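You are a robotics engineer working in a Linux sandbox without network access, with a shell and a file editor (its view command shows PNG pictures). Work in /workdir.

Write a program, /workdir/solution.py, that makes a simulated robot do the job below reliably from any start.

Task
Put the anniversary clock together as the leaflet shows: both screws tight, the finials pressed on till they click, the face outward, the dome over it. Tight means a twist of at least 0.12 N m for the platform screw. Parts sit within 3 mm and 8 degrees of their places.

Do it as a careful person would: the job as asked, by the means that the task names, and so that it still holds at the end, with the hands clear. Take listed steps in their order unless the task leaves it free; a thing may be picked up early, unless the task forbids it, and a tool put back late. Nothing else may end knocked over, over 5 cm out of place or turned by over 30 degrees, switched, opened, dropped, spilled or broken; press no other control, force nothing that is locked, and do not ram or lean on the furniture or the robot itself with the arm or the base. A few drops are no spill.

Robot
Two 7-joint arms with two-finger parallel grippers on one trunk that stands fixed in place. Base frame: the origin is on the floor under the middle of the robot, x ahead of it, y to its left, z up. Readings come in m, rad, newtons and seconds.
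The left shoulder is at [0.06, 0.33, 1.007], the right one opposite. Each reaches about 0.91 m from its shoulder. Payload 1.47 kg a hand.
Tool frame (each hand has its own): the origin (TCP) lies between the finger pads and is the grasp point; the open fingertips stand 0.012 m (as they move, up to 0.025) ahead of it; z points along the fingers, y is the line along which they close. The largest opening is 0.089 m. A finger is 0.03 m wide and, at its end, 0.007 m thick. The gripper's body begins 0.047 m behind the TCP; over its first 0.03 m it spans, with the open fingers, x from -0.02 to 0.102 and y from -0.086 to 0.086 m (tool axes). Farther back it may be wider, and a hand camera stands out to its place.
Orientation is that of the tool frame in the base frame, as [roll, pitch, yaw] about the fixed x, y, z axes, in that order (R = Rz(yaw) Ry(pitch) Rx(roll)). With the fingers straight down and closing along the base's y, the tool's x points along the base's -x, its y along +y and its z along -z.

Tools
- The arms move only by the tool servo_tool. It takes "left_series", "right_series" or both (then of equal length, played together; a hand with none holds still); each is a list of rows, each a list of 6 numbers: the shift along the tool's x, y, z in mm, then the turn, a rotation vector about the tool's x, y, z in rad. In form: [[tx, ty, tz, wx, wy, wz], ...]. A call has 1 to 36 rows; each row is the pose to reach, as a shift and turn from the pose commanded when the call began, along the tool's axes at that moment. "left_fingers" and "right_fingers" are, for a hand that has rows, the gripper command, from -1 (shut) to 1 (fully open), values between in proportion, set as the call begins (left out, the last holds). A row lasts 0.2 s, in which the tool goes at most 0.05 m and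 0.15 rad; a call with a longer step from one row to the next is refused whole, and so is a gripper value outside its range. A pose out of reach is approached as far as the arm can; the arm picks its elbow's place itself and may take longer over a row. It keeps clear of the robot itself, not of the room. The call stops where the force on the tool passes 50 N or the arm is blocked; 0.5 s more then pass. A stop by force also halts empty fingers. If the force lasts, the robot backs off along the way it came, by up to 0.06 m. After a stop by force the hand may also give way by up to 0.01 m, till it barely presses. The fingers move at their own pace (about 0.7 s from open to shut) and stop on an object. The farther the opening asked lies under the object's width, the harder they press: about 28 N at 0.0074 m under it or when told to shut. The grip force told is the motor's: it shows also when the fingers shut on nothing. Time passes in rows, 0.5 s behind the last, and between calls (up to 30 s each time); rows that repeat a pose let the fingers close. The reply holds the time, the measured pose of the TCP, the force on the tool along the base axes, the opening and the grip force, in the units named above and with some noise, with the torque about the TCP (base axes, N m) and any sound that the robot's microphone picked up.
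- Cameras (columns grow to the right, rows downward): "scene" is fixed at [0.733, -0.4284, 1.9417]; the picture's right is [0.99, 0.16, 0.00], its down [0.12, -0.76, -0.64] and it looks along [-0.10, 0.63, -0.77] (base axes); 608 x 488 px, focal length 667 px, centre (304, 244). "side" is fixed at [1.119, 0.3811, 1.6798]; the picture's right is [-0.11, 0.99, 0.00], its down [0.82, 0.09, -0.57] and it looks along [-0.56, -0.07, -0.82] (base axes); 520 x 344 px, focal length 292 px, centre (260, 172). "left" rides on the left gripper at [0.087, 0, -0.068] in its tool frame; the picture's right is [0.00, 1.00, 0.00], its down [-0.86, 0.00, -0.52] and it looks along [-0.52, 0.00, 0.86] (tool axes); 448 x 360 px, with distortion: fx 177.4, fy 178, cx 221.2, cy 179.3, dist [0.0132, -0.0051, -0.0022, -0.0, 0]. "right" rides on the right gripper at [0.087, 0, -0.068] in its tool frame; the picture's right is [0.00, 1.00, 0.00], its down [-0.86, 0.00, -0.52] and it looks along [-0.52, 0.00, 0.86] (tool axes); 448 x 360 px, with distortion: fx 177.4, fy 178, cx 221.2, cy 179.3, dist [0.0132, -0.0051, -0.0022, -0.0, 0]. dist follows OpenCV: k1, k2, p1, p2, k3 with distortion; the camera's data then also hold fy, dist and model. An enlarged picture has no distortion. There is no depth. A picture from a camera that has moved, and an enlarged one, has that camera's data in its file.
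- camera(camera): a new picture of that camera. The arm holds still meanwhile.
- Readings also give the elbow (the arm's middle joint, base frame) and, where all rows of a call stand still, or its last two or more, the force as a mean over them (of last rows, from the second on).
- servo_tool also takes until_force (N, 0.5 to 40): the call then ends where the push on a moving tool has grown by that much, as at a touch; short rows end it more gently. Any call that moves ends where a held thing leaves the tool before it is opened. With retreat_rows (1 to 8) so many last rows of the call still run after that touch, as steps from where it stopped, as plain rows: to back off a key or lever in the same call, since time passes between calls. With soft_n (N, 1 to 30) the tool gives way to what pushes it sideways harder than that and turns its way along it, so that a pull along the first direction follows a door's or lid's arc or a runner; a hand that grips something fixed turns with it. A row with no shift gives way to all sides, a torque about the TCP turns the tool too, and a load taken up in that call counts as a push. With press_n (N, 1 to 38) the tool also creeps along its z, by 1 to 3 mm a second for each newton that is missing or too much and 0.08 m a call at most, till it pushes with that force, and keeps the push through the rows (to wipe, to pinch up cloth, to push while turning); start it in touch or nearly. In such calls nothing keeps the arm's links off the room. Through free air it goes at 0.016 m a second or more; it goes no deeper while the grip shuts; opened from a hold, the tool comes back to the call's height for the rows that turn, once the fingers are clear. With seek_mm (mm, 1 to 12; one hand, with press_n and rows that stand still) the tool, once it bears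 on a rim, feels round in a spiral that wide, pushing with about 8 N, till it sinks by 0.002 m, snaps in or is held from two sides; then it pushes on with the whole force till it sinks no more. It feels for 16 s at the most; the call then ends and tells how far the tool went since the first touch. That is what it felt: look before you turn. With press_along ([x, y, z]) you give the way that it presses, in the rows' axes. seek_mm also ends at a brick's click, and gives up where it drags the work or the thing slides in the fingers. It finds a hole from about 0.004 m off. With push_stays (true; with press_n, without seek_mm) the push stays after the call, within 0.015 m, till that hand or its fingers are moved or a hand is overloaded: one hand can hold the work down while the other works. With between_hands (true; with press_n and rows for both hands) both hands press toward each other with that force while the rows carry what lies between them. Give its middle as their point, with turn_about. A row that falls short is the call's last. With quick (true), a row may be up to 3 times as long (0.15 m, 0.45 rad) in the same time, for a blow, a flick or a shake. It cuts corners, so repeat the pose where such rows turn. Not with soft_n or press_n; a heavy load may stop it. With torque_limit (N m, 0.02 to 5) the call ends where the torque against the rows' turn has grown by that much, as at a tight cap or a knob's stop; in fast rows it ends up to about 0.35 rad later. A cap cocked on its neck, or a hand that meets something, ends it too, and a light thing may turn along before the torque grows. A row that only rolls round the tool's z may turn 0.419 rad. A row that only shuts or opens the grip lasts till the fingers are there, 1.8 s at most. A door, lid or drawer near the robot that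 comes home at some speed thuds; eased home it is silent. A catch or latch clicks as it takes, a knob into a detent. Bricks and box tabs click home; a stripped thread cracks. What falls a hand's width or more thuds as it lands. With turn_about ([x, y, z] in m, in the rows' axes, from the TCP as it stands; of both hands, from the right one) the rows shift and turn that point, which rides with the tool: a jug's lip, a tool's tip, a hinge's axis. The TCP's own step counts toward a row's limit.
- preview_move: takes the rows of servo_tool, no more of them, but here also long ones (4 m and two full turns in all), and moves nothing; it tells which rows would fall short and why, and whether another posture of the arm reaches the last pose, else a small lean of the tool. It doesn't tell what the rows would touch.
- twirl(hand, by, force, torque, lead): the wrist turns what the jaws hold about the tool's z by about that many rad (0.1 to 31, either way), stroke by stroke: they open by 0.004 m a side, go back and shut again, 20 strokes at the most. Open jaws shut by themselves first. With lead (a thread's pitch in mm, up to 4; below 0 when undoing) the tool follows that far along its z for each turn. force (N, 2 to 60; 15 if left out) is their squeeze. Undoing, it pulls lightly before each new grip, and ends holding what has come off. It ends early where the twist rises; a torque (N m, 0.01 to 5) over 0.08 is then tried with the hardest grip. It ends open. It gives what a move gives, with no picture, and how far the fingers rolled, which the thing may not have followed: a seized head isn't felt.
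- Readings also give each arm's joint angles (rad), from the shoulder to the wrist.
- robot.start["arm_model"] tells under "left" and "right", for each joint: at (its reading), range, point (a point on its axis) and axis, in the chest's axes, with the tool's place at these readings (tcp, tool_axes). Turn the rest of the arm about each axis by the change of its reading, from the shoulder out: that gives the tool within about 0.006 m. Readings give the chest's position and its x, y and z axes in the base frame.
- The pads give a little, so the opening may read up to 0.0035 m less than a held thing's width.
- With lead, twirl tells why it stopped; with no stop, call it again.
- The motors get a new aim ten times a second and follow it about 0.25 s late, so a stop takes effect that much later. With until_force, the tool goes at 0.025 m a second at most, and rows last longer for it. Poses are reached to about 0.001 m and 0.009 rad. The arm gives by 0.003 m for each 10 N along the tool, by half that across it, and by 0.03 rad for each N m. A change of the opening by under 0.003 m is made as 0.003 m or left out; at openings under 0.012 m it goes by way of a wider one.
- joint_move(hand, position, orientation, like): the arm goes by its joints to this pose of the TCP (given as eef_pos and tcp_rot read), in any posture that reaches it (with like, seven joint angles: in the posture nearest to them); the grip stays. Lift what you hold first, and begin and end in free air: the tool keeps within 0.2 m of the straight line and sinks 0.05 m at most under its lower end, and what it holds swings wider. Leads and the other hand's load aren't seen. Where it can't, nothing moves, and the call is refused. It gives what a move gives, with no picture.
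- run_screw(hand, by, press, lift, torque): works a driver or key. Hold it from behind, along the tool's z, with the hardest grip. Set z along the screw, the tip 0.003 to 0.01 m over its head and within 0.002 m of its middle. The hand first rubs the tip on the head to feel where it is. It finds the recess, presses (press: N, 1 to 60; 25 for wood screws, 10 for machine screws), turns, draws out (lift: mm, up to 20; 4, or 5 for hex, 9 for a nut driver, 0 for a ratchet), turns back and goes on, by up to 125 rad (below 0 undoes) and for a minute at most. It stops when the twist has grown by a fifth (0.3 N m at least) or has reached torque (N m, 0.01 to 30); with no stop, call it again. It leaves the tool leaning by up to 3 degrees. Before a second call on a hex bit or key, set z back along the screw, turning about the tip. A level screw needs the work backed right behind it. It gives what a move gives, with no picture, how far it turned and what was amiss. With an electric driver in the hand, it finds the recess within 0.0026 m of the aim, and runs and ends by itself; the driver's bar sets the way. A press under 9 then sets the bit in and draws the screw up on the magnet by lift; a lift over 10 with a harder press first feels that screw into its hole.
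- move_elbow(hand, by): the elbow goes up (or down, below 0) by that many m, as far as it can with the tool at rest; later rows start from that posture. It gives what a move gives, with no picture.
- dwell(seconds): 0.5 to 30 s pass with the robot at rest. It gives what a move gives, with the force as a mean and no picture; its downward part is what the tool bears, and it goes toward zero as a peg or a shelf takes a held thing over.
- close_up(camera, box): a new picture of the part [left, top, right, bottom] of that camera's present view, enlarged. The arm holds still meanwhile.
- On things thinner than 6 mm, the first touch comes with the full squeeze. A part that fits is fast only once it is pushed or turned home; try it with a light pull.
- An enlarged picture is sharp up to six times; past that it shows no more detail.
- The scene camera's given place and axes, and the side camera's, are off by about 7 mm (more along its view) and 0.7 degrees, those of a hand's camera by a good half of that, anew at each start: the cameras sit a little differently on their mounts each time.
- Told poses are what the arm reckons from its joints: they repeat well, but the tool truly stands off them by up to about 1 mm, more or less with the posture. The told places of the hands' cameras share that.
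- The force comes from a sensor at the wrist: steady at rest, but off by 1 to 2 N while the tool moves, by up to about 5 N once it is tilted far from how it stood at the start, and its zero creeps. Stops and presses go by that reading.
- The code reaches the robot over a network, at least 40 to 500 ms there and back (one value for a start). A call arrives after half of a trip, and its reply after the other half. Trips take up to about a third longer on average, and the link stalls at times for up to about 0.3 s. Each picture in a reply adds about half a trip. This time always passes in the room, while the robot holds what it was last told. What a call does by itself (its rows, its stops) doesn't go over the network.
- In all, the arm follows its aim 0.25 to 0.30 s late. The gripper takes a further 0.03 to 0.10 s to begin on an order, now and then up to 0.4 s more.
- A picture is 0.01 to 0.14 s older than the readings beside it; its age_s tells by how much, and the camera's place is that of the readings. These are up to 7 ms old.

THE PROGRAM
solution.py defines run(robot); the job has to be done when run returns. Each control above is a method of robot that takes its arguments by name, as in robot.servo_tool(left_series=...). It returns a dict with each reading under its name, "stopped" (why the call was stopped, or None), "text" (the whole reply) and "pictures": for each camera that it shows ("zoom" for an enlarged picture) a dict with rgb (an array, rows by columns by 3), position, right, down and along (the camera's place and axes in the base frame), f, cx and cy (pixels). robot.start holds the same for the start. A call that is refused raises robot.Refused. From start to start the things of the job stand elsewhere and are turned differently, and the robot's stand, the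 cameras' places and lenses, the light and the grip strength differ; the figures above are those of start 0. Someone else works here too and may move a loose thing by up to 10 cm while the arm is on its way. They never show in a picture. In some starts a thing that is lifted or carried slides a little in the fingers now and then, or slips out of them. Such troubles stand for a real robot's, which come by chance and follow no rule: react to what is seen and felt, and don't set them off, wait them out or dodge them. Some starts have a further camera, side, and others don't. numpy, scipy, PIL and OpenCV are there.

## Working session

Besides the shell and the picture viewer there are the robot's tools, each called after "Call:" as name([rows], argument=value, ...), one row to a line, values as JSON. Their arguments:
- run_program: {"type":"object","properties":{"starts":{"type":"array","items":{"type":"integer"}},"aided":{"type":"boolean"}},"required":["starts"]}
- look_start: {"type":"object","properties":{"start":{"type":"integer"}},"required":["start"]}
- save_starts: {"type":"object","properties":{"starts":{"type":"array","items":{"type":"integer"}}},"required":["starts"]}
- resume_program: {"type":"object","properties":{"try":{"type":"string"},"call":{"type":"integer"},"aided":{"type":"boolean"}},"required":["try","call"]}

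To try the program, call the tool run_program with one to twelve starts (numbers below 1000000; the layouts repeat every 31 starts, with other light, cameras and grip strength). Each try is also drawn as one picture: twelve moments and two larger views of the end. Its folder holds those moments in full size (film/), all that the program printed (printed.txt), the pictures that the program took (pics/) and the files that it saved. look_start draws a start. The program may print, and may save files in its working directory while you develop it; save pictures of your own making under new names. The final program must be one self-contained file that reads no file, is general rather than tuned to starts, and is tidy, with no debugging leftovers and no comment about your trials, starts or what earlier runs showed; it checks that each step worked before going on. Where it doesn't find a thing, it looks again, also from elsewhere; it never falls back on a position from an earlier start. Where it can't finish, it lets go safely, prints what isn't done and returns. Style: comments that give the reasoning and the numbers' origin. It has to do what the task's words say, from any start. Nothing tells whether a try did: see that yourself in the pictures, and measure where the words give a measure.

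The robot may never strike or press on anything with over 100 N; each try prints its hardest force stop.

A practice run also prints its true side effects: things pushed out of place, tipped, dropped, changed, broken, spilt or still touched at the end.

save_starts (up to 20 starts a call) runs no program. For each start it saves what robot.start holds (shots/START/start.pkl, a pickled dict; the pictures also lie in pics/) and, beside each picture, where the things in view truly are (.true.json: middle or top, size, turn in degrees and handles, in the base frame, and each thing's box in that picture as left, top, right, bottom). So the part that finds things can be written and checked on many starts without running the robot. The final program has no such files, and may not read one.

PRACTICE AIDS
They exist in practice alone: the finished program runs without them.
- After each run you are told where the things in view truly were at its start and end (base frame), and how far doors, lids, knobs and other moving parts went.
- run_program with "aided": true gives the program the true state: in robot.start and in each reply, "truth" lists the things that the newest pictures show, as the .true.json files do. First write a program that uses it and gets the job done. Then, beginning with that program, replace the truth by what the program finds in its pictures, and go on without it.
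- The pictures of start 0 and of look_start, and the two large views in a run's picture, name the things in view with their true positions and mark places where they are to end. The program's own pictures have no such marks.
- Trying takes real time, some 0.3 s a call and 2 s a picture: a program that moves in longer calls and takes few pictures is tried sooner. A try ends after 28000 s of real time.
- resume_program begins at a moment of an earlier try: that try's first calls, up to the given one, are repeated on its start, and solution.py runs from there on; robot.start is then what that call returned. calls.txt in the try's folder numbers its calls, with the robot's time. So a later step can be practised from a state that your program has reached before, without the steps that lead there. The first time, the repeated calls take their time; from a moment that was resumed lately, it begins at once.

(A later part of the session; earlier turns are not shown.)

```bash
cd /workdir; cat src/a_geom.py src/b_solid.py src/c_models.py
```

```text
import functools
import itertools

import cv2
import numpy as np
from scipy import ndimage
from scipy.spatial import ConvexHull, cKDTree
from scipy.spatial.transform import Rotation

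MM = 1e-3
UP = np.array([0.0, 0.0, 1.0])
HANDS = ("left", "right")


# ---------------------------------------------------------------- poses (4 x 4 matrices)

def unit(v):
    v = np.asarray(v, float)
    return v / max(np.linalg.norm(v), 1e-12)


def norm(v):
    return float(np.linalg.norm(v))


def shift(x=0.0, y=0.0, z=0.0):
    T = np.eye(4)
    T[:3, 3] = x, y, z
    return T


def turn(x=0.0, y=0.0, z=0.0):
    """The pose turned by this rotation vector."""
    T = np.eye(4)
    T[:3, :3] = cv2.Rodrigues(np.array([x, y, z], float))[0]
    return T


def inv(T):
    out = np.eye(4)
    out[:3, :3] = T[:3, :3].T
    out[:3, 3] = -T[:3, :3].T @ T[:3, 3]
    return out


def apply(T, points):
    return np.asarray(points, float) @ T[:3, :3].T + T[:3, 3]


def to_row(T):
    """Shift and rotation vector of a pose."""
    return np.r_[T[:3, 3], Rotation.from_matrix(T[:3, :3]).as_rotvec()]


def from_row(row):
    return shift(*row[:3]) @ turn(*row[3:])


def frame(origin, z, x):
    """The pose with this z axis and its x axis as near to x as can be."""
    z = unit(z)
    x = np.asarray(x, float) - z * (z @ x)
    x = unit(x if norm(x) > 1e-6 else np.cross(z, [0.3, 0.9, 0.1]))
    T = np.eye(4)
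    T[:3] = np.c_[x, np.cross(z, x), z, origin]
    return T


def angle(a, b):
    return float(np.arctan2(norm(np.cross(a, b)), np.dot(a, b)))


def swing(a, b, share=1.0):
    """That share of the shortest turn from direction a to direction b."""
    axis = np.cross(a, b)
    if norm(axis) < 1e-9:
        axis = np.cross(a, [0.3, 0.9, 0.1])
    return turn(*(unit(axis) * angle(a, b) * share))


def level(azimuth):
    return np.array([np.cos(azimuth), np.sin(azimuth), 0.0])


def azimuth(v):
    return float(np.arctan2(v[1], v[0]))


def upright(T):
    """T with its tilt taken out."""
    return frame(T[:3, 3], UP, swing(T[:3, 2], UP)[:3, :3] @ T[:3, 0])


# ---------------------------------------------------------------- solids made of convex pieces

BRASS, STEEL, HOLE, BLACK, BLUE, WOOD, HEAD, DIAL, OTHER, NOTHING = range(10)


class Piece:
    """A convex solid of one stuff, from points in mm."""

    def __init__(self, points, stuff):
        hull = ConvexHull(np.asarray(points, float) * MM)
        self.points = hull.points[hull.vertices]
        keep = np.unique(hull.equations.round(5), axis=0, return_index=True)[1]
        self.planes = hull.equations[keep]
        self.middle = (self.points.min(0) + self.points.max(0)) / 2
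        self.radius = np.linalg.norm(self.points - self.middle, axis=1).max()
        self.stuff = stuff

    def entry(self, origin, rays):
        """How far along each ray it enters the piece (inf where it misses)."""
        out = np.full(len(rays), np.inf)
        to = self.middle - origin
        near = np.flatnonzero(to @ to - (rays @ to) ** 2 < self.radius ** 2)
        if len(near):
            slope = rays[near] @ self.planes[:, :3].T
            t = -(self.planes[:, :3] @ origin + self.planes[:, 3]) / np.where(slope == 0, 1e-12, slope)
            enter = np.where(slope < 0, t, -np.inf).max(1)
            leave = np.where(slope >= 0, t, np.inf).min(1)
            out[near] = np.where((enter < leave) & (enter > 0), enter, np.inf)
        return out

    def distance(self, points):
        """Distance of points from the piece, negative inside (a little short off its corners)."""
        return (points @ self.planes[:, :3].T + self.planes[:, 3]).max(1)


def turned(profile, stuff=BRASS, at=(0, 0), sides=24):
    """A convex turned piece from (radius, height) pairs."""
    a = np.arange(sides) * 2 * np.pi / sides
    return Piece([(at[0] + r * np.cos(t), at[1] + r * np.sin(t), z) for r, z in profile for t in a], stuff)


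def block(x, y, z, stuff=BRASS, yaw=0.0):
    """A box; a single number for an extent means from minus to plus that."""
    spans = [(-s, s) if np.isscalar(s) else s for s in (x, y, z)]
    return Piece(apply(turn(z=yaw), list(itertools.product(*spans))), stuff)


def pin(at, foot, top, radius=1.8):
    return turned([(radius, foot), (radius, top - 0.7), (radius - 0.7, top)], STEEL, at, 16)


def mouth(at, z, radius):
    """The dark opening of a hole: a film on the face at height z."""
    return turned([(radius, z - 0.04), (radius, z + 0.04)], HOLE, at, 16)


def thinned(points, spacing):
    """One point for each cube of that size."""
    return points[np.unique(np.floor(points / spacing).astype(int), axis=0, return_index=True)[1]]


def skin(piece, spacing):
    """Points all over a piece's surface."""
    out = [piece.points]
    for a, b, c in piece.points[ConvexHull(piece.points).simplices]:
        n = int(max(norm(a - b), norm(b - c), norm(c - a)) / spacing * 1.4) + 1
        i, j = np.triu_indices(n + 1)
        out.append(a + np.outer(i, b - a) / n + np.outer(n - j, c - a) / n)
    return thinned(np.vstack(out), spacing)


class Solid:
    """Pieces that show in a picture, and clear ones that are only in the way."""

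    def __init__(self, pieces, clear=(), spacing=2 * MM):
        self.pieces, self.clear, self.spacing = list(pieces), list(clear), spacing
        self.points = np.vstack([p.points for p in self.pieces + self.clear])
        self.low, self.high = self.points.min(0), self.points.max(0)
        self.middle = (self.low + self.high) / 2
        self.radius = np.linalg.norm(self.points - self.middle, axis=1).max()

    def cloud(self):
        bulk = [p for p in self.pieces + self.clear if p.stuff != HOLE]
        return thinned(np.vstack([skin(p, self.spacing) for p in bulk]), self.spacing)


# ---------------------------------------------------------------- the kit, measured in the hand cameras' pictures
# Millimetres. A part's origin is the middle of its underside, and its z is up in the finished clock.

SIDES = (-1, 1)
ROD, ROD_TOP, PLINTH, LEDGE = 42.0, 95.4, 25.5, 16.3
ARM_PIN, ARM_TOP = 15.9, 9.7
PILLAR_HEIGHT, PLATFORM_THICK, CASE_TOP, SHANK = 65.8, 4.2, 36.0, 3.5
BOARD_THICK = 8 * MM

BASE = Solid([
    turned([(70.8, 0), (70.8, 6), (66.8, 10)], sides=96), turned([(66.8, 8), (66.8, LEDGE)], sides=64),
    turned([(58.7, LEDGE), (58.7, 23), (56.2, PLINTH)], sides=64), block(15, 15, (PLINTH, 32.5)),
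    *[turned([(4, PLINTH), (4, ROD_TOP)], STEEL, (s * ROD, 0)) for s in SIDES],
    *[mouth((s * ROD, 0), ROD_TOP, 2.65) for s in SIDES]], spacing=3 * MM)

PENDULUM = Solid([
    block(4.9, 4.9, (0, 7.3)), *[block(27.2, 2.75, (7.3, ARM_TOP), yaw=s * np.pi / 4) for s in SIDES],
    turned([(2.95, ARM_TOP), (2.95, 34)]), turned([(2.95, 34), (6.45, 37), (6.45, 52.8), (1.5, 58)]),
    turned([(1.5, 58), (1.5, 62.5)]),
    *[pin((x * ARM_PIN, y * ARM_PIN), ARM_TOP, 23, 1.9) for x in SIDES for y in SIDES]])

WEIGHT = Solid([turned([(5, 0), (7.6, 2.8), (8, 5.5), (8, 10.3), (7.6, 13), (5, 15.8)]),
                mouth((0, 0), 0.9, 2.6), mouth((0, 0), 14.9, 2.6)])

PILLAR = Solid([
    turned([(6.9, 6), (6.9, PILLAR_HEIGHT - 6)]), turned([(7.9, 0), (7.9, 4), (6.4, 6.5)]),
    turned([(7.9, PILLAR_HEIGHT), (7.9, PILLAR_HEIGHT - 4), (6.4, PILLAR_HEIGHT - 6.5)]),
    mouth((0, 0), 0, 4.6), mouth((0, 0), PILLAR_HEIGHT, 4.6)])

PLATFORM = Solid([
    block(52, 14, (0, PLATFORM_THICK)), *[pin((s * 12, 0), PLATFORM_THICK, 12.5) for s in SIDES],
    *[turned([(4.6, -0.04), (4.6, PLATFORM_THICK + 0.04)], HEAD, (s * ROD, 0), 16) for s in SIDES]])

SCREW = Solid([
    turned([(2.2, 0), (2.2, SHANK)], HEAD), turned([(6, SHANK), (6, 4.1)], STEEL),
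    turned([(4.5, 4.1), (4.5, 6.4), (3.4, 7.8)], HEAD)], spacing=1.5 * MM)

# The channel for the face runs along the movement's -y side, between two stops and behind two lips.
MOVEMENT = Solid([
    block(24, 11, (0, CASE_TOP)), block(28.4, (-18, -11), (0, 3)),
    *[block((s * 21, s * 28.4), (-18, -15), (0, 21.3)) for s in SIDES],
    *[block((s * 25.6, s * 28.4), (-15, -11), (0, 21.3)) for s in SIDES],
    *[pin((s * 17, 2), CASE_TOP, 42.5) for s in SIDES]])

FINIAL = Solid([turned([(5.85, 0), (5.85, 16.1), (2.5, 19.1)]), turned([(2.5, 19.1), (4.1, 22.5), (0.7, 31)])])

# The dial is on the face's -y side.
FACE = Solid([
    Piece([(s * x, y, z) for s in SIDES for y in (-1.5, 1.5)
           for x, z in [(23.3, 0), (24.8, 1.5), (24.8, 48.9), (13, 55.4), (0.1, 57.4)]], BRASS),
    Piece([(22 * np.cos(a), y, 27 + 22 * np.sin(a)) for a in np.arange(32) * np.pi / 16 for y in (-1.6, -1.4)], DIAL)])

DOME = Solid(
    [turned([(9.5, 193.6), (11, 192), (11, 180), (7, 175.3)]), turned([(7, 175.3), (14.5, 171.5), (14.5, 170)]),
     *[Piece([(r * np.cos(t), r * np.sin(t), z) for t in (a, a + np.pi / 16) for r in (62.5, 63.7) for z in (0, 5.4)],
             BRASS) for a in np.arange(32) * np.pi / 16]],
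    [turned([(63.5, 0), (63.5, 130), (57, 147), (42, 161), (22, 169), (8, 171)], OTHER)], 4 * MM)


def handle(profile, stuff):
    """A piece of the screwdriver's handle, whose section is a rounded oblong."""
    a = np.arange(32) * np.pi / 16
    ring = np.c_[np.cos(a), np.sin(a)]
    ring *= [0.92, 1] / (np.abs(ring) ** 2.8).sum(1, keepdims=True) ** (1 / 2.8)
    return Piece([(r * x, r * y, z) for r, z in profile for x, y in ring], stuff)


# Its origin is its point. The shaft mirrors its surroundings and has no edges to trust; the yellow counts as brass.
BLADE = Solid([turned([(1, 0), (2.85, 3.9), (2.85, 16)], BLACK)])
SCREWDRIVER = Solid([
    *BLADE.pieces, turned([(3, 16), (3, 44)], OTHER), handle([(12, 44), (14.4, 48.5), (13.2, 55)], BRASS),
    handle([(13.2, 55), (15.9, 64), (17.3, 86.5)], BLACK), handle([(17.3, 86.5), (13.1, 92), (5, 95)], BRASS)])


def board(fixtures):
    """A blue board, with its origin in the middle of its top; x runs to the right as the robot sees it."""
    solid = Solid([block(135, 130, (-0.1, 0), BLUE), block(135, 130, (-8, -0.1), OTHER), *fixtures])
    # Its flat top counts as ground; only the rim and the fixtures are obstacles.
    top = skin(solid.pieces[0], 2 * MM)
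    solid.cloud = np.vstack([top[(np.abs(top[:, :2]) > [0.133, 0.128]).any(1)], Solid(fixtures).cloud])
    return solid


LEFT_BOARD = board([
    *[turned([(1.8, 0), (1.8, 8)], WOOD, (x, -90), 8) for x in (-90, -40, 10, 60)],
    *[block((x - 4, x + 4), (55, 95), (0, 9.5), WOOD) for x in (-75, -15)],
    block((68.5, 101.5), 16.5, (0, 7), WOOD), block((55, 95), (80, 90), (0, 9), WOOD)])

RIGHT_BOARD = board([
    *[turned([(1.8, 0), (1.8, 6)], WOOD, (100, y), 8) for y in (40, 95)],
    *[turned([(8, 0), (8, 12.4)], WOOD, (x, -100)) for x in (60, 105)],
    *[block((-104, -14), (y - 2.5, y + 2.5), (0, 7), WOOD) for y in (-70, -110)]])

LEAFLET = Solid([], [Piece([(x, y, z) for x in (-200, 200) for y, z in ((0, 0), (160, 0), (90, 285), (100, 285))], OTHER)], 8 * MM)


# ---------------------------------------------------------------- the hand

CAMERA_MOUNT = frame([0.0865, 0, -0.0676], [-0.517, 0, 0.856], [0, 1, 0])
FULL_OPENING = 0.089
FINGER_HALF, FINGER_CORNER = 15.7, 3.5


def fingertip(opening):
    """How far the tips stand ahead of the TCP: 12 mm when open, and they swing on links of 55 mm."""
    return 0.012 + np.sqrt(0.055 ** 2 - (opening / 2 - 0.009) ** 2) - 0.042


def finger_plate(half, y, z, corner):
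    arc = np.linspace(0, np.pi / 2, 4)
    rim = [(half - corner + corner * np.cos(a), z[1] - corner + corner * np.sin(a)) for a in arc] + [(half, z[0])]
    return Piece([(s * x, side, height) for s in SIDES for x, height in rim for side in y], BLACK)


@functools.lru_cache(maxsize=64)
def _fingers(tenths):
    h, tip = tenths / 20, fingertip(tenths * 1e-4) / MM
    return Solid([piece for s in SIDES for piece in (
        finger_plate(14.7, (s * h, s * (h + 2.1)), (tip - 38, tip - 1.4), 3),
        finger_plate(FINGER_HALF, (s * (h + 2.1), s * (h + 7)), (tip - 38, tip), 4),
        finger_plate(7.8, (s * (h + 7), s * (h + 13.9)), (tip - 50, tip - 8.7), 5),
        block(14, (s * (h + 1), s * (h + 22)), (tip - 62, tip - 32), OTHER))])


def fingers(opening):
    """The fingers as they show in a picture: pad, plate, boss and joint."""
    return _fingers(round(opening * 1e4))


def hand_boxes(opening, gap=None):
    """Low and high corners of boxes round the hand's +y half; the fingers come first.

    With gap, the fingers' boxes cover all openings from that one up.
    """
    h, tip = opening / 2 / MM, fingertip(opening if gap is None else gap) / MM
    inner = h if gap is None else gap / 2 / MM
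    return np.array([
        [(-FINGER_HALF, inner, tip - 41), (FINGER_HALF, h + 7, tip)],
        [(-8, inner, tip - 41), (8, h + 14, tip - 8.7)],
        [(-15, inner, tip - 70), (15, h + 20, tip - 39)],
        [(-14, h + 20, tip - 75), (14, h + 36, tip - 50)],
        [(-9, h + 36, -100), (9, h + 53, tip - 60)],
        [(-28, -54, -100), (34, 54, -47)],          # body
        [(-42, -54, -290), (42, 54, -100)],         # body and wrist
        [(-59, -19, -125), (-28, 19, -80)],         # connector
        [(66, -26, -102), (118, 26, -55)],          # camera
        [(34, -14, -130), (90, 14, -85)]]) * MM     # its bracket


def box_gaps(points, boxes, rounded=0):
    """The least distance of the points from each box; the first so many boxes have a finger's round corners."""
    if not len(points):
        return np.full(len(boxes), 1.0)
    over = np.abs(points[None] - boxes.mean(1)[:, None]) - np.diff(boxes, axis=1) / 2
    r = FINGER_CORNER * MM
    x, z = over[:rounded, :, 0] + r, over[:rounded, :, 2] + r
    over[:rounded, :, 0] = np.hypot(np.maximum(x, 0), np.maximum(z, 0)) + np.minimum(np.maximum(x, z), 0) - r
    over[:rounded, :, 2] = -1
    outside = np.maximum(over, 0)
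    return (np.sqrt(np.einsum("bpk,bpk->bp", outside, outside)) + np.minimum(over.max(2), 0)).min(1)


def hand_corners(boxes):
    """The points of the hand that could touch a flat top first."""
    (_, inner, _), (half, outer, tip) = boxes[0]
    r = FINGER_CORNER * MM
    tips = [(s * (half - r + r * np.cos(a)), y, tip - r + r * np.sin(a))
            for s in SIDES for y in (inner, outer) for a in np.linspace(0, np.pi / 2, 5)]
    points = np.vstack([tips] + [list(itertools.product(*box.T)) for box in boxes[1:]])
    return np.vstack([points, points * [1, -1, 1]])
```

```bash
cd /workdir; cat src/d_vision.py src/e_arm.py
```

```text
# ---------------------------------------------------------------- pictures and fitting solids to them

class View:
    """An undistorted picture. told is the camera's pose as the robot gives it; eye.offset corrects it."""

    def __init__(self, picture, eye, hidden_by=()):
        self.eye, self.hidden_by = eye, list(hidden_by)
        self.f, self.centre = picture["f"], np.array([picture["cx"], picture["cy"]])
        self.told = frame(picture["position"], picture["along"], np.asarray(picture["right"], float))
        self.tool, self.rgb = self.told @ inv(CAMERA_MOUNT), picture["rgb"]
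        self.size = np.array(self.rgb.shape[1::-1])
        self.smooth = cv2.GaussianBlur(self.rgb.astype(np.float32), (0, 0), 0.8) * eye.gains
        r, g, b = cv2.split(self.smooth)
        # Ratios, so that shade leaves the two hues alone; the constants keep near-black quiet.
        self.tones = cv2.merge([(g - b) / (g + b + 16), np.log(g + 16) / 4, (r - g) / (r + g + 16)])

    @property
    def pose(self):
        return self.told @ self.eye.offset

    def pixels(self, points):
        """Pixels of points that are given in the camera's frame."""
        return self.centre + self.f * points[..., :2] / np.maximum(points[..., 2:], 1e-3)

    def project(self, points):
        return self.pixels(apply(inv(self.pose), points))

    def rays(self, pixels):
        d = np.c_[(np.atleast_2d(pixels) - self.centre) / self.f, np.ones(len(np.atleast_2d(pixels)))]
        return d / np.linalg.norm(d, axis=1, keepdims=True) @ self.pose[:3, :3].T

    def on_plane(self, pixels, z):
        rays, origin = self.rays(pixels), self.pose[:3, 3]
        return origin + rays * ((z - origin[2]) / np.minimum(rays[:, 2:], -1e-6))

    def inside(self, pixels, margin=0):
        return ((pixels >= margin) & (pixels <= self.size - 1 - margin)).all(-1)


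class Eye:
    """What is known of one camera: how it truly sits on its mount, and its colour balance."""

    def __init__(self):
        self.offset = np.eye(4)
        self.gains = np.ones(3, np.float32)


def first_hits(view, pixels, placed):
    """For each pixel the nearest of the (solid, pose) pairs' pieces: its running number, stuff and distance."""
    rays, origin = view.rays(pixels), view.pose[:3, 3]
    depth, stuff = [np.full(len(rays), 1e3)], [NOTHING]
    for solid, T in placed:
        local_origin, local_rays = apply(inv(T), origin), rays @ T[:3, :3]
        # A countersunk mouth lies a little inside its piece, and still shows.
        depth += [p.entry(local_origin, local_rays) - 2 * MM * (p.stuff == HOLE) for p in solid.pieces]
        stuff += [p.stuff for p in solid.pieces]
    nearest = np.argmin(depth, axis=0)
    return nearest - 1, np.array(stuff)[nearest], np.min(depth, axis=0)


def outline(view, solid, T, others, spacing):
    """Visible points on the borders of a solid's pieces: place, outward normal, stuff within and without."""
    to_camera = inv(view.pose) @ T
    places, normals, owners = [], [], []
    for k, piece in enumerate(solid.pieces):
        uv = view.pixels(apply(to_camera, piece.points))
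        ring = cv2.convexHull(uv.astype(np.float32), returnPoints=False)[:, 0]
        after = np.roll(ring, -1)
        sides = uv[after] - uv[ring]
        lengths = np.maximum(np.hypot(*sides.T), 1e-9)
        ends = np.cumsum(lengths)
        s = np.linspace(0, ends[-1], int(np.clip(ends[-1] / spacing, 8, 400)), endpoint=False) + 0.5
        i = np.minimum(np.searchsorted(ends, s), len(ring) - 1)
        share = (1 - (ends[i] - s) / lengths[i])[:, None]
        places.append(piece.points[ring[i]] * (1 - share) + piece.points[after[i]] * share)
        normals.append(sides[i, ::-1] * [1, -1] / lengths[i, None])
        owners.append(np.full(len(s), k))
    places, normals, owners = np.vstack(places), np.vstack(normals), np.concatenate(owners)
    uv = view.pixels(apply(to_camera, places))
    keep = view.inside(uv, 3)
    places, normals, owners, uv = places[keep], normals[keep], owners[keep], uv[keep]
    n = len(uv)
    piece, stuff, depth = first_hits(view, np.vstack([uv - normals, uv + 2 * normals]),
                                     [(solid, T), *others, *view.hidden_by])
    foreign_in_front = (piece[n:] >= len(solid.pieces)) & (depth[n:] < depth[:n] + 2 * MM)
    shows = (stuff[:n] != stuff[n:]) | (depth[n:] > depth[:n] + 6 * MM) & (piece[n:] >= len(solid.pieces))
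    keep = (piece[:n] == owners) & shows & (stuff[:n] != OTHER) & ~foreign_in_front
    return places[keep], normals[keep], stuff[:n][keep], stuff[n:][keep]


def edge_strength(change, within, without):
    """How well each outward change of (yellow, light, red) suits a border between these stuffs."""
    yellow, light, red = change[..., 0], change[..., 1], change[..., 2]
    any_change = np.sqrt(yellow ** 2 + light ** 2 + red ** 2)
    within, without = within[:, None], without[:, None]
    return np.select(
        [within == without, within == HOLE, without == HOLE, within == BRASS, within == BLACK, within == BLUE,
         without == BRASS, (within == WOOD) & (without == BLUE)],
        [any_change / 2, light, -light, -yellow, light, yellow, yellow, -yellow], any_change)


def changes_across(image, uv, normals, steps):
    """How the image changes along each normal at these steps (pixels), as a mean of three lanes."""
    steps = np.r_[steps[0] - 1, steps, steps[-1] + 1]
    profile = 0
    for aside in (-1.2, 0, 1.2):
        at = (uv + aside * normals[:, ::-1] * [1, -1])[:, None] + steps[:, None] * normals[:, None]
        profile = profile + cv2.remap(image, at.astype(np.float32), None, cv2.INTER_LINEAR,
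                                      borderMode=cv2.BORDER_REPLICATE) / 3
    return profile[:, 2:] - profile[:, :-2]


def best_peak(strength, steps, merit):
    """Place (to a fraction of a step) and height of each row's peak of highest merit."""
    a, b, c = strength[:, :-2], strength[:, 1:-1], strength[:, 2:]
    merit = np.where((b >= a) & (b > c), merit[:, 1:-1], 0)
    i, k = np.arange(len(strength)), merit.argmax(1)
    a, b, c = a[i, k], b[i, k], c[i, k]
    fine = np.clip(0.5 * (a - c) / np.minimum(a - 2 * b + c, -1e-9), -0.5, 0.5)
    return steps[1:-1][k] + fine, np.where(merit[i, k] > 0, b, 0)


def find_edges(view, uv, normals, within, without, reach):
    """Offset (pixels, along the normal) and strength of the likeliest edge within reach of each point."""
    steps = np.arange(-reach - 1, reach + 2.0)
    strength = edge_strength(changes_across(view.tones, uv, normals, steps), within, without)
    # Strong edges count alike (0.08 is a clear one), so that of two the nearer is taken.
    offset, strength = best_peak(strength, steps, np.tanh(strength / 0.08) * np.exp(-0.8 * (steps / reach) ** 2))
    # Ratios draw a blurred edge toward its dark side, so its exact place is taken from the plain
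    # colours: for brass from the blue, of which brass has little in light and shade alike.
    steps = np.arange(-3.0, 4.0)
    change = changes_across(view.smooth, uv + offset[:, None] * normals, normals, steps)
    plain = np.where(((within == BRASS) & (without != BRASS))[:, None], change[..., 2], np.linalg.norm(change, axis=2))
    fine, height = best_peak(plain, steps, plain)
    return offset + np.where(height > 4, fine, 0), strength


def edge_equations(view, T, border, reach):
    """Residuals, weights and their derivatives by the solid's pose and by the camera's offset."""
    places, normals, within, without = border
    to_camera = inv(view.pose) @ T
    P = apply(to_camera, places)
    uv = view.pixels(P)
    offset, strength = find_edges(view, uv, normals, within, without, reach)
    slope = np.c_[normals, -((uv - view.centre) * normals).sum(1) / view.f] * view.f / P[:, 2:]
    local = slope @ to_camera[:3, :3]
    weight = np.clip((strength - 0.012) / 0.04, 0, 1)
    return offset, weight, np.c_[local, np.cross(places, local)], -np.c_[slope, np.cross(P, slope)]


def pixels_per_metre(view, point):
    return view.f / max(apply(inv(view.pose), point)[2], 0.02)


def belief(doubt, axes=np.eye(4)):
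    """Inverse covariance of a solid's pose, from doubts (m, rad) in axes that are given in the solid's frame."""
    R, p = axes[:3, :3].T, axes[:3, 3]
    A = np.block([[R, R @ np.cross(np.eye(3), p).T], [np.zeros((3, 3)), R]]) / np.asarray(doubt)[:, None]
    return A.T @ A


FREE = belief([0.005, 0.005, 0.005, 0.3, 0.3, 0.3])
FLAT = belief([0.005, 0.005, 0.005, 1e-3, 1e-3, 0.3])


def weighed_edges(view, T, solid, border, reach, progress):
    """Edge equations of one view, looking less far for edges as the fit goes on.

    All points of a view err together by about 0.06 mm or 0.2 pixels, however many there are.
    """
    scale = pixels_per_metre(view, apply(T, solid.middle))
    far = max(reach * scale, 3)
    span = int(min(far * (3 / far) ** progress, 40))
    offset, weight, by_pose, by_eye = edge_equations(view, T, border, span)
    found = (np.abs(offset) < max(1.5, 0.25 * MM * scale)) & (weight > 0.15)
    weight = weight / (1 + (offset / (0.3 * span)) ** 2) * 2 / (max(len(weight), 40) * max(0.2, 6e-5 * scale) ** 2)
    return offset, weight, by_pose, by_eye, found


def fit(solid, T, views, prior=FREE, others=(), reach=3 * MM, rounds=4, spacing=5):
    """Move a solid from T till its outline lies on the edges in the views.

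    Returns the pose, and the share of the outline that has an edge under it.
    """
    guess, share = T, 0.0
    for k in range(rounds):
        borders = [(v, outline(v, solid, T, others, spacing)) for v in views]
        borders = [(v, b) for v, b in borders if len(b[0]) > 3]
        if not borders:
            return T, 0.0
        for _ in range(3):
            H, g, hits = prior.copy(), -prior @ to_row(inv(guess) @ T), []
            for view, border in borders:
                offset, weight, J, _, found = weighed_edges(view, T, solid, border, reach, k / max(rounds - 1, 1))
                H += J.T @ (J * weight[:, None])
                g += J.T @ (weight * offset)
                hits.append(found)
            T = T @ from_row(np.linalg.solve(H, g))
            share = float(np.concatenate(hits).mean())
    return T, share


def calibrate(eye, sightings, reach, rounds=6):
    """Fit the camera's offset on its mount together with the poses of things that it saw.

    sightings: [solid, pose, views, prior] each; the poses are updated in place.
    """
    guesses, n = [s[1] for s in sightings], 6 * len(sightings)
    mount = belief([0.004, 0.004, 0.004, 0.007, 0.007, 0.007])
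    for k in range(rounds):
        H, g = np.zeros((n + 6, n + 6)), np.zeros(n + 6)
        H[n:, n:], g[n:] = mount, -mount @ to_row(eye.offset)
        for i, (solid, T, views, prior) in enumerate(sightings):
            own = np.arange(6 * i, 6 * i + 6)
            both = np.r_[own, n:n + 6]
            H[np.ix_(own, own)] += prior
            g[own] -= prior @ to_row(inv(guesses[i]) @ T)
            for view in views:
                border = outline(view, solid, T, (), 6)
                if len(border[0]) > 3:
                    offset, weight, by_pose, by_eye, _ = weighed_edges(view, T, solid, border, reach, k / (rounds - 1))
                    J = np.c_[by_pose, by_eye]
                    H[np.ix_(both, both)] += J.T @ (J * weight[:, None])
                    g[both] += J.T @ (weight * offset)
        steps = np.linalg.solve(H, g).reshape(-1, 6)
        for sighting, step in zip(sightings, steps):
            sighting[1] = sighting[1] @ from_row(step)
        eye.offset = eye.offset @ from_row(steps[-1])


# ---------------------------------------------------------------- the arms

ARM_SPAN = 0.636    # shoulder to wrist with the elbow nearly straight (0.649 at the very most)
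WRIST_LIMIT = 2.85  # the last joint stops a little short of half a turn to each side
STICK = 0.3 * MM    # scatter of the tool round its commanded place, as the joints stick


class Trouble(Exception):
    """A step did not work; the caller looks again and tries anew."""


def cross(a, b):
    return np.stack([a[..., 1] * b[..., 2] - a[..., 2] * b[..., 1], a[..., 2] * b[..., 0] - a[..., 0] * b[..., 2],
                     a[..., 0] * b[..., 1] - a[..., 1] * b[..., 0]], -1)


def lengths(v):
    return np.sqrt((v * v).sum(-1))


class Arm:
    def __init__(self, link, name):
        self.link, self.name, self.eye = link, name, Eye()
        self.shoulder = np.array(link.reply["chest position"]) + [0.06, 0.33 if name == "left" else -0.33, 0]
        self.held = None    # (thing, its pose in the tool frame)
        self.aim, self.doubt = self.pose, STICK ** 2

    def reading(self, key):
        return np.array(self.link.reply[f"{self.name}_{key}"], float)

    @property
    def pose(self):
        T = shift(*self.reading("eef_pos"))
        T[:3, :3] = Rotation.from_euler("xyz", self.reading("tcp_rot")).as_matrix()
        return T

    @property
    def opening(self):
        return float(np.clip(self.reading("gripper_width"), 0, FULL_OPENING))

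    # The wrist's last two axes cross 247 mm behind the TCP, and the forearm ends 76 mm aside from there.
    def wrist(self, T):
        z = T[..., :3, 2]
        hub = T[..., :3, 3] - 0.247 * z
        aside = hub - self.shoulder
        aside = aside - z * (aside * z).sum(-1, keepdims=True)
        return hub - 0.076 * aside / np.maximum(lengths(aside), 1e-6)[..., None]

    def neutral_x(self, position, z):
        """Where the tool's x points with the last joint at zero: away from the shoulder, swung along with z."""
        out = (position - 0.247 * z - self.shoulder) * [1, 1, 0]
        out = out / lengths(out)[..., None]
        return out - (z - UP) * ((out * z).sum(-1) / np.maximum(1 - z[..., 2], 1e-6))[..., None]

    def twist(self, T):
        z, x = T[..., :3, 2], T[..., :3, 0]
        u = self.neutral_x(T[..., :3, 3], z)
        return np.arctan2((cross(u, x) * z).sum(-1), (u * x).sum(-1))

    def strain(self, T, slack=0):
        """How awkward each pose is for this arm; infinite where it can't be taken.

        Plans keep off the limits; slack (up to 1) gives that margin back, for poses that came out a little off.
        """
        wrist, twist = self.wrist(T), np.abs(self.twist(T))
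        span, out = lengths(wrist - self.shoulder), lengths((wrist - self.shoulder)[..., :2])
        inward = -(T[..., :2, 2] * (wrist - self.shoulder)[..., :2]).sum(-1) / out
        possible = ((span < ARM_SPAN + 0.008 * slack) & (out > 0.19 - 0.02 * slack) & (twist < WRIST_LIMIT + 0.1 * slack)
                    & (inward < 0.8 + 0.1 * slack) & (T[..., 2, 2] < 0.1 + 0.1 * slack))
        return np.where(possible, np.maximum(span - 0.6, 0) * 12 + 0.08 * twist + np.maximum(twist - 2.3, 0)
                        + np.maximum(0.26 - out, 0) * 10 + np.maximum(inward, 0), np.inf)

    def posed(self, position, z, twist):
        position, z = np.asarray(position, float), unit(z)
        return frame(position, z, self.neutral_x(position, z)) @ turn(z=twist)

    def between(self, A, B, step=0.04):
        """Poses from A to B, turning the way round that the last joint allows; none more than 0.14 rad apart."""
        a, b, way = self.twist(A), self.twist(B), norm(A[:3, 3] - B[:3, 3])
        n = int(np.ceil(max(way / step, (angle(A[:3, 2], B[:3, 2]) + abs(a - b) + 2.5 * way) / 0.135, 1)))
        while True:
            poses = [self.posed(A[:3, 3] + (B[:3, 3] - A[:3, 3]) * s,
                                swing(A[:3, 2], B[:3, 2], s)[:3, :3] @ A[:3, 2], a + (b - a) * s)
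                     for s in np.arange(1, n + 1) / n]
            if all(np.trace(P[:3, :3].T @ Q[:3, :3]) > 1 + 2 * np.cos(0.14) for P, Q in zip([A] + poses, poses)):
                return poses
            n += 2

    def play(self, poses, opening=None, **options):
        """Go through the poses. Returns why the arm stopped short, or None.

        Rows count from the commanded pose, which isn't told. The tool scatters round it, so it is carried
        on from call to call and drawn toward each reading: the more, the longer the way that led there.
        """
        poses = list(poses)
        if opening is not None:
            options[f"{self.name}_fingers"] = float(np.clip(2 * opening / FULL_OPENING - 1, -1, 1))
        while poses:
            here, doubt, rows = inv(self.aim), self.doubt, []
            while poses and len(rows) < 36:
                row = to_row(here @ poses[0])
                if rows and norm(row[3:]) > 2.6:
                    break
                rows.append([float(v) for v in row * [1000, 1000, 1000, 1, 1, 1]])
                last = poses.pop(0)
            why = self.use("servo_tool", **{f"{self.name}_series": rows}, **options)
            if why:
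                return why
            off = to_row(inv(last) @ self.pose)
            if "press_n" not in options and norm(off[:3]) < 3 * MM:
                doubt += (0.003 * norm((here @ last)[:3, 3])) ** 2 + 1e-8
                trust = doubt / (doubt + STICK ** 2)
                self.aim, self.doubt = last @ from_row(off * np.repeat([trust, 0.35], 3)), (1 - trust) * doubt
        return None

    def use(self, tool, **arguments):
        why = self.link.call(tool, **arguments)
        self.aim, self.doubt = self.pose, STICK ** 2
        return why

    def go(self, *stations, opening=None, step=0.04, **options):
        poses = [self.aim]
        for T in stations:
            poses += self.between(poses[-1], T, step)
        return self.play(poses[1:] + poses[-1:], opening, **options)

    def grip(self, opening):
        self.play([self.aim], opening)


class Link:
    """The robot, and the newest readings that it gave."""

    def __init__(self, robot):
        self.robot, self.reply = robot, robot.start

    def call(self, tool, **arguments):
        """Run a tool that moves; returns why it ended early, or None."""
        try:
            self.reply = getattr(self.robot, tool)(**arguments)
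        except self.robot.Refused as refusal:
            raise Trouble(f"{tool} was refused: {refusal}")
        return self.reply["stopped"] or next((key for key in self.reply if "out of reach" in key), None)
```

```bash
cd /workdir; cat src/f_world.py
```

```text
# ---------------------------------------------------------------- kinds of part, and how each can be held

def spins(n):
    return np.array([turn(z=2 * np.pi * k / n) for k in range(n)])


class Grip:
    """The tool's pose in a part's frame when the pads, this far apart, hold it at this point."""

    def __init__(self, pose, point, width, cost):
        self.pose, self.point, self.width, self.cost = pose, point, width, cost
        self.axial = pose[2, 2] < -0.999


class Hold:
    """A place to pinch (mm): height on the part's axis, azimuths of the closing line, width between the pads.

    depths: how far the fingertips may pass that place, the best first; leans: the angles (degrees)
    that the fingers may make with the part's axis.
    """

    def __init__(self, height, azimuths, width, depths, leans=range(0, 91, 15), cost=0.0, offsets=(0, 6, 10)):
        self.height, self.azimuths, self.width, self.depths = height, azimuths, width, depths
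        self.leans, self.cost, self.offsets = leans, cost, offsets

    def grips(self, solid):
        point, width = np.array([0, 0, self.height * MM]), self.width * MM
        boxes = hand_boxes(width)
        for bearing, lean, offset, depth in itertools.product(
                self.azimuths, {s * a for a in self.leans for s in SIDES},
                {s * x for x in self.offsets for s in SIDES}, self.depths):
            pose = (shift(*point) @ turn(z=np.radians(bearing - 90)) @ turn(y=np.pi + np.radians(lean))
                    @ shift(-offset * MM, 0, depth * MM - fingertip(width)))
            own = apply(inv(pose), solid.cloud)
            own[:, 1] = np.abs(own[:, 1])
            gaps = box_gaps(own, boxes, 1)
            if gaps[:3].min() > -0.4 * MM and gaps[3:].min() > 4 * MM:
                yield Grip(pose, point, width, self.cost + abs(lean) / 90 + (offset / 16) ** 2
                           + 0.25 * self.depths.index(depth))


class Kind:
    """symmetry: the turns that leave the part looking the same.

    rests: the ways it can lie on a flat top, the handiest first: each as the tilt of its axis and
    the azimuth, in its own frame, of the side that is then uppermost (degrees).
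    """

    def __init__(self, name, solid, symmetry, rests, holds):
        self.name, self.solid, self.symmetry, self.holds = name, solid, symmetry, holds
        self.round, self.rests = len(symmetry) > 4, [self.resting(*rest) for rest in rests]

    def resting(self, tilt, side=0):
        """The pose in which it lies like that at height zero, with its middle over the origin."""
        T = turn(y=-np.radians(tilt)) @ turn(z=-np.radians(side))
        return shift(*-apply(T, self.solid.middle)[:2], -apply(T, self.solid.points)[:, 2].min()) @ T

    def nearest_rest(self, pose):
        """Number of the rest that a pose is most like, and the angle between them."""
        ups = (pose @ self.symmetry)[:, 2, :3]
        angles = [np.arccos(min((ups @ rest[2, :3]).max(), 1)) for rest in self.rests]
        return int(np.argmin(angles)), min(angles)

    def grips(self):
        return [grip for hold in self.holds for grip in hold.grips(self.solid)]


def with_ends_swapped(turns, height):
    return np.concatenate([turns, turns @ shift(z=height * MM) @ turn(y=np.pi)])


ROUND = spins(24)
KINDS = {kind.name: kind for kind in [
    Kind("base", BASE, spins(2), [(0,)], []),
    Kind("pendulum", PENDULUM, spins(4), [(0,), (23,), (109,)], [
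        Hold(45, (0, 22.5, 45, 67.5), 12.9, (7,), range(0, 76, 15), offsets=(0, 8))]),
    Kind("weight", WEIGHT, with_ends_swapped(spins(48), 15.8), [(0,), (90,)], [
        Hold(7.9, (90,), 16, (5.5, 4), (0, 8, 15, 30, 45, 60, 75, 90), offsets=(0, 9, 11.5))]),
    Kind("pillar", PILLAR, with_ends_swapped(ROUND, PILLAR_HEIGHT), [(0,), (90,)], [
        Hold(PILLAR_HEIGHT - 2, (90,), 15.2, (16,), (0,), offsets=(0,)),
        Hold(38, (90,), 13.8, (5,), (60, 75, 90), 0.3, (0,)),
        Hold(38, (90,), 15.2, (5,), (15, 30, 45), 0.5, (0, 8))]),
    Kind("platform", PLATFORM, spins(2), [(0,), (90, 90), (146, 90)], [
        Hold(2.1, (90,), 28, (6, 3, 1.3), (0, 10, 20, 30, 45), offsets=(0, 11)),
        Hold(8.8, (0,), 27.6, (4,), (0, 10, 20, 30, 45), 1.0, (0, 11))]),
    Kind("screw", SCREW, ROUND, [(0,), (46,), (180,)], [
        Hold(5.3, (90,), 9, (1.1,), (0,), offsets=(0, 5, 8.5)),
        Hold(3.8, (90,), 12, (3,), range(0, 181, 10), 1.5, (0, 11.5))]),
    Kind("movement", MOVEMENT, spins(1), [(0,), (90, 270), (90, 0), (90, 180), (101, 90)], [
        Hold(26, (90, 270), 22, (10, 5), range(0, 91, 15), offsets=(0, 8)),
        Hold(30, (0, 180), 48, (6,), range(0, 91, 15), 0.6, (0, 8))]),
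    Kind("finial", FINIAL, ROUND, [(0,), (90,)], [Hold(10, (90,), 11.7, (6.5, 4))]),
    Kind("face", FACE, spins(1), [(90, 270), (90, 90)], [
        Hold(42, (0, 180), 49.6, (7, 4), (0, 15, 30, 45), offsets=(0, 9)),
        Hold(40, (0, 180), 49.6, (1,), (45, 60, 75, 90), 1.0, (0, 11.5))]),
    Kind("screwdriver", SCREWDRIVER, spins(2), [(83,), (83, 90)], [
        Hold(76, (90,), 34.6, (6, 3.5, 1), (45, 55, 65, 75, 83), offsets=(0, 6))]),
    Kind("dome", DOME, ROUND, [(0,)], [Hold(186, (90,), 22, (8, 5), range(0, 61, 15))])]}


class Thing:
    def __init__(self, solid, pose, kind=None):
        self.solid, self.pose, self.kind = solid, pose, kind
        self.host = None    # what it is fitted on

    @property
    def middle(self):
        return apply(self.pose, self.solid.middle)

    @property
    def placed(self):
        return self.solid, self.pose


def part(name, pose):
    return Thing(KINDS[name].solid, pose, KINDS[name])


# ---------------------------------------------------------------- what stands where, and the room left for a hand

class World:
    def __init__(self, table):
        self.table, self.boards, self.scenery, self.parts = table, [], [], []

    @property
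    def things(self):
        return self.boards + self.scenery + self.parts

    def ground(self, points):
        """Height of the table or board under each point."""
        points = np.asarray(points, float)
        z = np.full(points.shape[:-1], self.table)
        for b in self.boards:
            on = (np.abs(apply(inv(b.pose), points)[..., :2]) < b.solid.high[:2]).all(-1)
            z = np.where(on, self.table + BOARD_THICK, z)
        return z

    def shift_with_load(self, thing, pose):
        """Give a thing a new pose, and take along what is fitted on it."""
        for other in self.parts:
            if other.host is thing:
                self.shift_with_load(other, pose @ inv(thing.pose) @ other.pose)
        thing.pose = pose

    def near(self, point, radius, but=()):
        """(solid, pose) of the things about a point, to be drawn with one that is being fitted."""
        return [t.placed for t in self.things if t not in but and norm(t.middle - point) < radius + t.solid.radius]


class Room:
    """The world's obstacles as points: all of them near the fingers, one in 10 mm for the rest of the hand."""

    def __init__(self, world, but=(), extra=()):
        self.world = world
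        clouds = [apply(T, solid.cloud) for solid, T in [t.placed for t in world.things if t not in but] + list(extra)]
        self.fine = np.vstack(clouds + [np.zeros((1, 3))])
        self.tree, self.coarse = cKDTree(self.fine), thinned(self.fine, 0.01)

    def gap(self, T, boxes, corners, exact=True):
        """Room between the hand and the things, and between the fingers and the ground.

        Only the fingers may come really close: the rest of the hand is known less well.
        """
        to_tool = inv(T)
        far = apply(to_tool, self.coarse)
        far = far[(np.abs(far) < [0.15, 0.13, 0.33]).all(1)]
        far[:, 1] = np.abs(far[:, 1])
        gaps = box_gaps(far, boxes) - 5 * MM
        if exact and gaps[:3].min() < 8 * MM:
            low, high = boxes[:3, 0].min(0), boxes[:3, 1].max(0)
            close = apply(to_tool, self.fine[self.tree.query_ball_point(
                apply(T, [0, 0, (low[2] + high[2]) / 2]), np.hypot(high[1], 0.039) + 8 * MM)]).reshape(-1, 3)
            close[:, 1] = np.abs(close[:, 1])
            gaps[:3] = np.minimum(box_gaps(close, boxes[:3], 1) - [0, 0, 1.5 * MM], 8 * MM)
        points = apply(T, corners)
        height = points[:, 2] - self.world.ground(points) - np.where(corners[:, 2] < -0.04, 6 * MM, 0)
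        return gaps.min(), height.min()

    def load_gap(self, solid, T):
        """Room round the bounding box of a thing that is carried."""
        points = apply(inv(T), self.coarse)
        lowest = apply(T, solid.points)
        return min(box_gaps(points, np.array([[solid.low, solid.high]]))[0] - 3 * MM,
                   (lowest[:, 2] - self.world.ground(lowest)).min())

    def free(self, arm, T, opening):
        """Room for the hand, its load and the forearm on the way somewhere."""
        boxes, corners = hand_shape(round(opening, 3))
        gap = min(self.gap(T, boxes, corners, exact=False))
        if arm.held:
            gap = min(gap, self.load_gap(arm.held[0].solid, T @ arm.held[1]))
        wrist = arm.wrist(T)
        forearm = wrist + np.outer([0, 0.25, 0.5], arm.shoulder + 0.25 * UP - wrist)
        return min(gap, lengths(self.coarse[:, None] - forearm).min() - 0.06)


@functools.lru_cache(maxsize=256)
def hand_shape(opening, gap=None):
    boxes = hand_boxes(opening, gap)
    return boxes, hand_corners(boxes)


def route(arm, room, start, goal, opening):
    """Stations of a short way between two poses that keeps 15 mm from everything, or as much as its ends do."""
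    wanted = min(0.015, room.free(arm, start, opening) - 2 * MM, room.free(arm, goal, opening) - 2 * MM)

    def lifted(T, height, back):
        out = T.copy()
        out[:3, 3] += back * unit((arm.shoulder - T[:3, 3]) * [1, 1, 0])
        out[2, 3] = max(out[2, 3], height)
        return out

    def passable(A, B):
        poses = arm.between(A, B, 0.02)
        return np.allclose(A, B) or (np.isfinite(arm.strain(np.array(poses), 1)).all()
                                     and all(room.free(arm, T, opening) > wanted for T in poses[::-1]))

    if passable(start, goal):
        return [goal]
    low = min(start[2, 3], goal[2, 3])
    exits = [(rise + 1.2 * back, low + rise, back) for rise in (0.03, 0.06, 0.1, 0.14, 0.18, 0.23, 0.29, 0.36)
             for back in (0, 0.04, 0.08, 0.14, 0.22)]

    @functools.cache
    def leg(end, height, back):
        """Stations from an end up to that height: straight up while the arm reaches, then back toward the shoulder."""
        T = (start, goal)[end]
        top = lifted(T, height, back)
        for share in (1, 0.6, 0.3, 0) if back else (1,):
            knee = lifted(T, T[2, 3] + share * (height - T[2, 3]), 0)
            if passable(knee, top) and passable(T, knee):
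                return [knee, top]
        return None

    for _, height, back in sorted(exits):
        up, down = (next(filter(None, (leg(end, height, b) for b in (0, 0.04, 0.08, 0.14, 0.22) if b >= back)), None)
                    for end in (0, 1))
        if up and down and passable(up[-1], down[-1]):
            stations = [start] + up + down[::-1] + [goal]
            return [B for A, B in zip(stations, stations[1:]) if not np.allclose(A, B)]
    raise Trouble("no free way for the hand")


# ---------------------------------------------------------------- choosing a grip

OPEN_BY = 6 * MM    # round a part that is to be picked up
LET_GO_BY = 4 * MM  # from one that is set down


def backed(T, way):
    """The tool's pose that much higher, as nearly as it can go without moving along its closing line."""
    return shift(*(way * unit(UP - T[:3, 1] * T[2, 1]))) @ T


def tightness(gap, ample, least):
    return np.inf if gap < least else 2.0 * max(1 - gap / ample, 0) ** 2


class Stances:
    """The ways for one arm to have a part at one of some poses, with each grip; coming and going straight up."""

    def __init__(self, arm, room, grips, poses, rise, spare, costs=0.0):
        self.arm, self.room, self.grips, self.poses, self.rise, self.spare = arm, room, grips, poses, rise, spare
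        self.tools = poses[None] @ np.array([g.pose for g in grips])[:, None]
        lean = np.arccos(np.clip(-self.tools[..., 2, 2], -1, 1))
        roll = np.arcsin(np.minimum(np.abs(self.tools[..., 2, 1]), 1))
        self.rough = (np.maximum(arm.strain(self.tools), arm.strain(shift(z=rise) @ self.tools))
                      + 0.3 * lean + 2 * roll + np.where(roll > 0.5, np.inf, 0) + costs)
        for g, grip in enumerate(grips):
            corners = hand_shape(grip.width + spare, grip.width)[1]
            lowest = (self.tools[g, :, 2, :3] @ corners.T).min(1) + self.tools[g, :, 2, 3]
            self.rough[g, lowest < room.world.table + 0.4 * MM] = np.inf
        self.bound = self.rough.min(1)

    def cost(self, g, k, limit=np.inf):
        shape = hand_shape(self.grips[g].width + self.spare, self.grips[g].width)
        gap, height = self.room.gap(self.tools[g, k], *shape)
        cost = self.rough[g, k] + tightness(gap, 5 * MM, 0.5 * MM) + tightness(height, 2 * MM, 0.4 * MM) / 2
        for up in np.arange(0.012, self.rise + 0.011, 0.012):
            if cost < limit:
                higher = self.room.gap(backed(self.tools[g, k], up), *shape)[0]
                if higher < gap:
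                    cost, gap = cost + tightness(higher, 5 * MM, 0.5 * MM), higher
        return cost

    @functools.cache
    def best(self, g):
        """Cost and number of the best pose for this grip."""
        best = np.inf, None
        for k in np.argsort(self.rough[g])[:100]:
            if self.rough[g, k] >= best[0]:
                break
            best = min(best, (self.cost(g, k, best[0]), k), key=lambda pair: pair[0])
        return best


class Strokes(Stances):
    """Stances all round a screw, 15 degrees apart; a stroke needs so many steps of them in a row, clockwise."""

    STEPS = 10

    @functools.cache
    def best(self, g):
        costs = [self.cost(g, k) if np.isfinite(rough) else np.inf for k, rough in enumerate(self.rough[g])]
        worst = np.max([np.roll(costs, step) for step in range(self.STEPS + 1)], axis=0)
        return worst.min(), int(worst.argmin())


class Plan:
    def __init__(self, cost=np.inf, arm=None, grip=None, poses=(None,)):
        self.cost, self.arm, self.grip = cost, arm, grip
        self.poses, self.taken, self.put = poses, poses[0], poses[-1]    # the part's pose at each end
        self.staged = False


def best_plan(*ends, limit=np.inf):
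    """The cheapest grip that suits these ends of a carry, if one costs less than the limit."""
    plan, grips = Plan(), ends[0].grips
    bounds = np.array([g.cost for g in grips]) + sum(end.bound for end in ends)
    for g in np.argsort(bounds):
        cost, poses = bounds[g], []
        for end in ends:
            if cost < min(plan.cost, limit):
                more, k = end.best(g)
                cost += more - end.bound[g]
                poses.append(None if k is None else end.poses[k])
        if cost < min(plan.cost, limit):
            plan = Plan(cost, ends[0].arm, grips[g], poses)
    return plan


def cheapest(plans):
    return min(plans, key=lambda plan: plan.cost, default=Plan())
```

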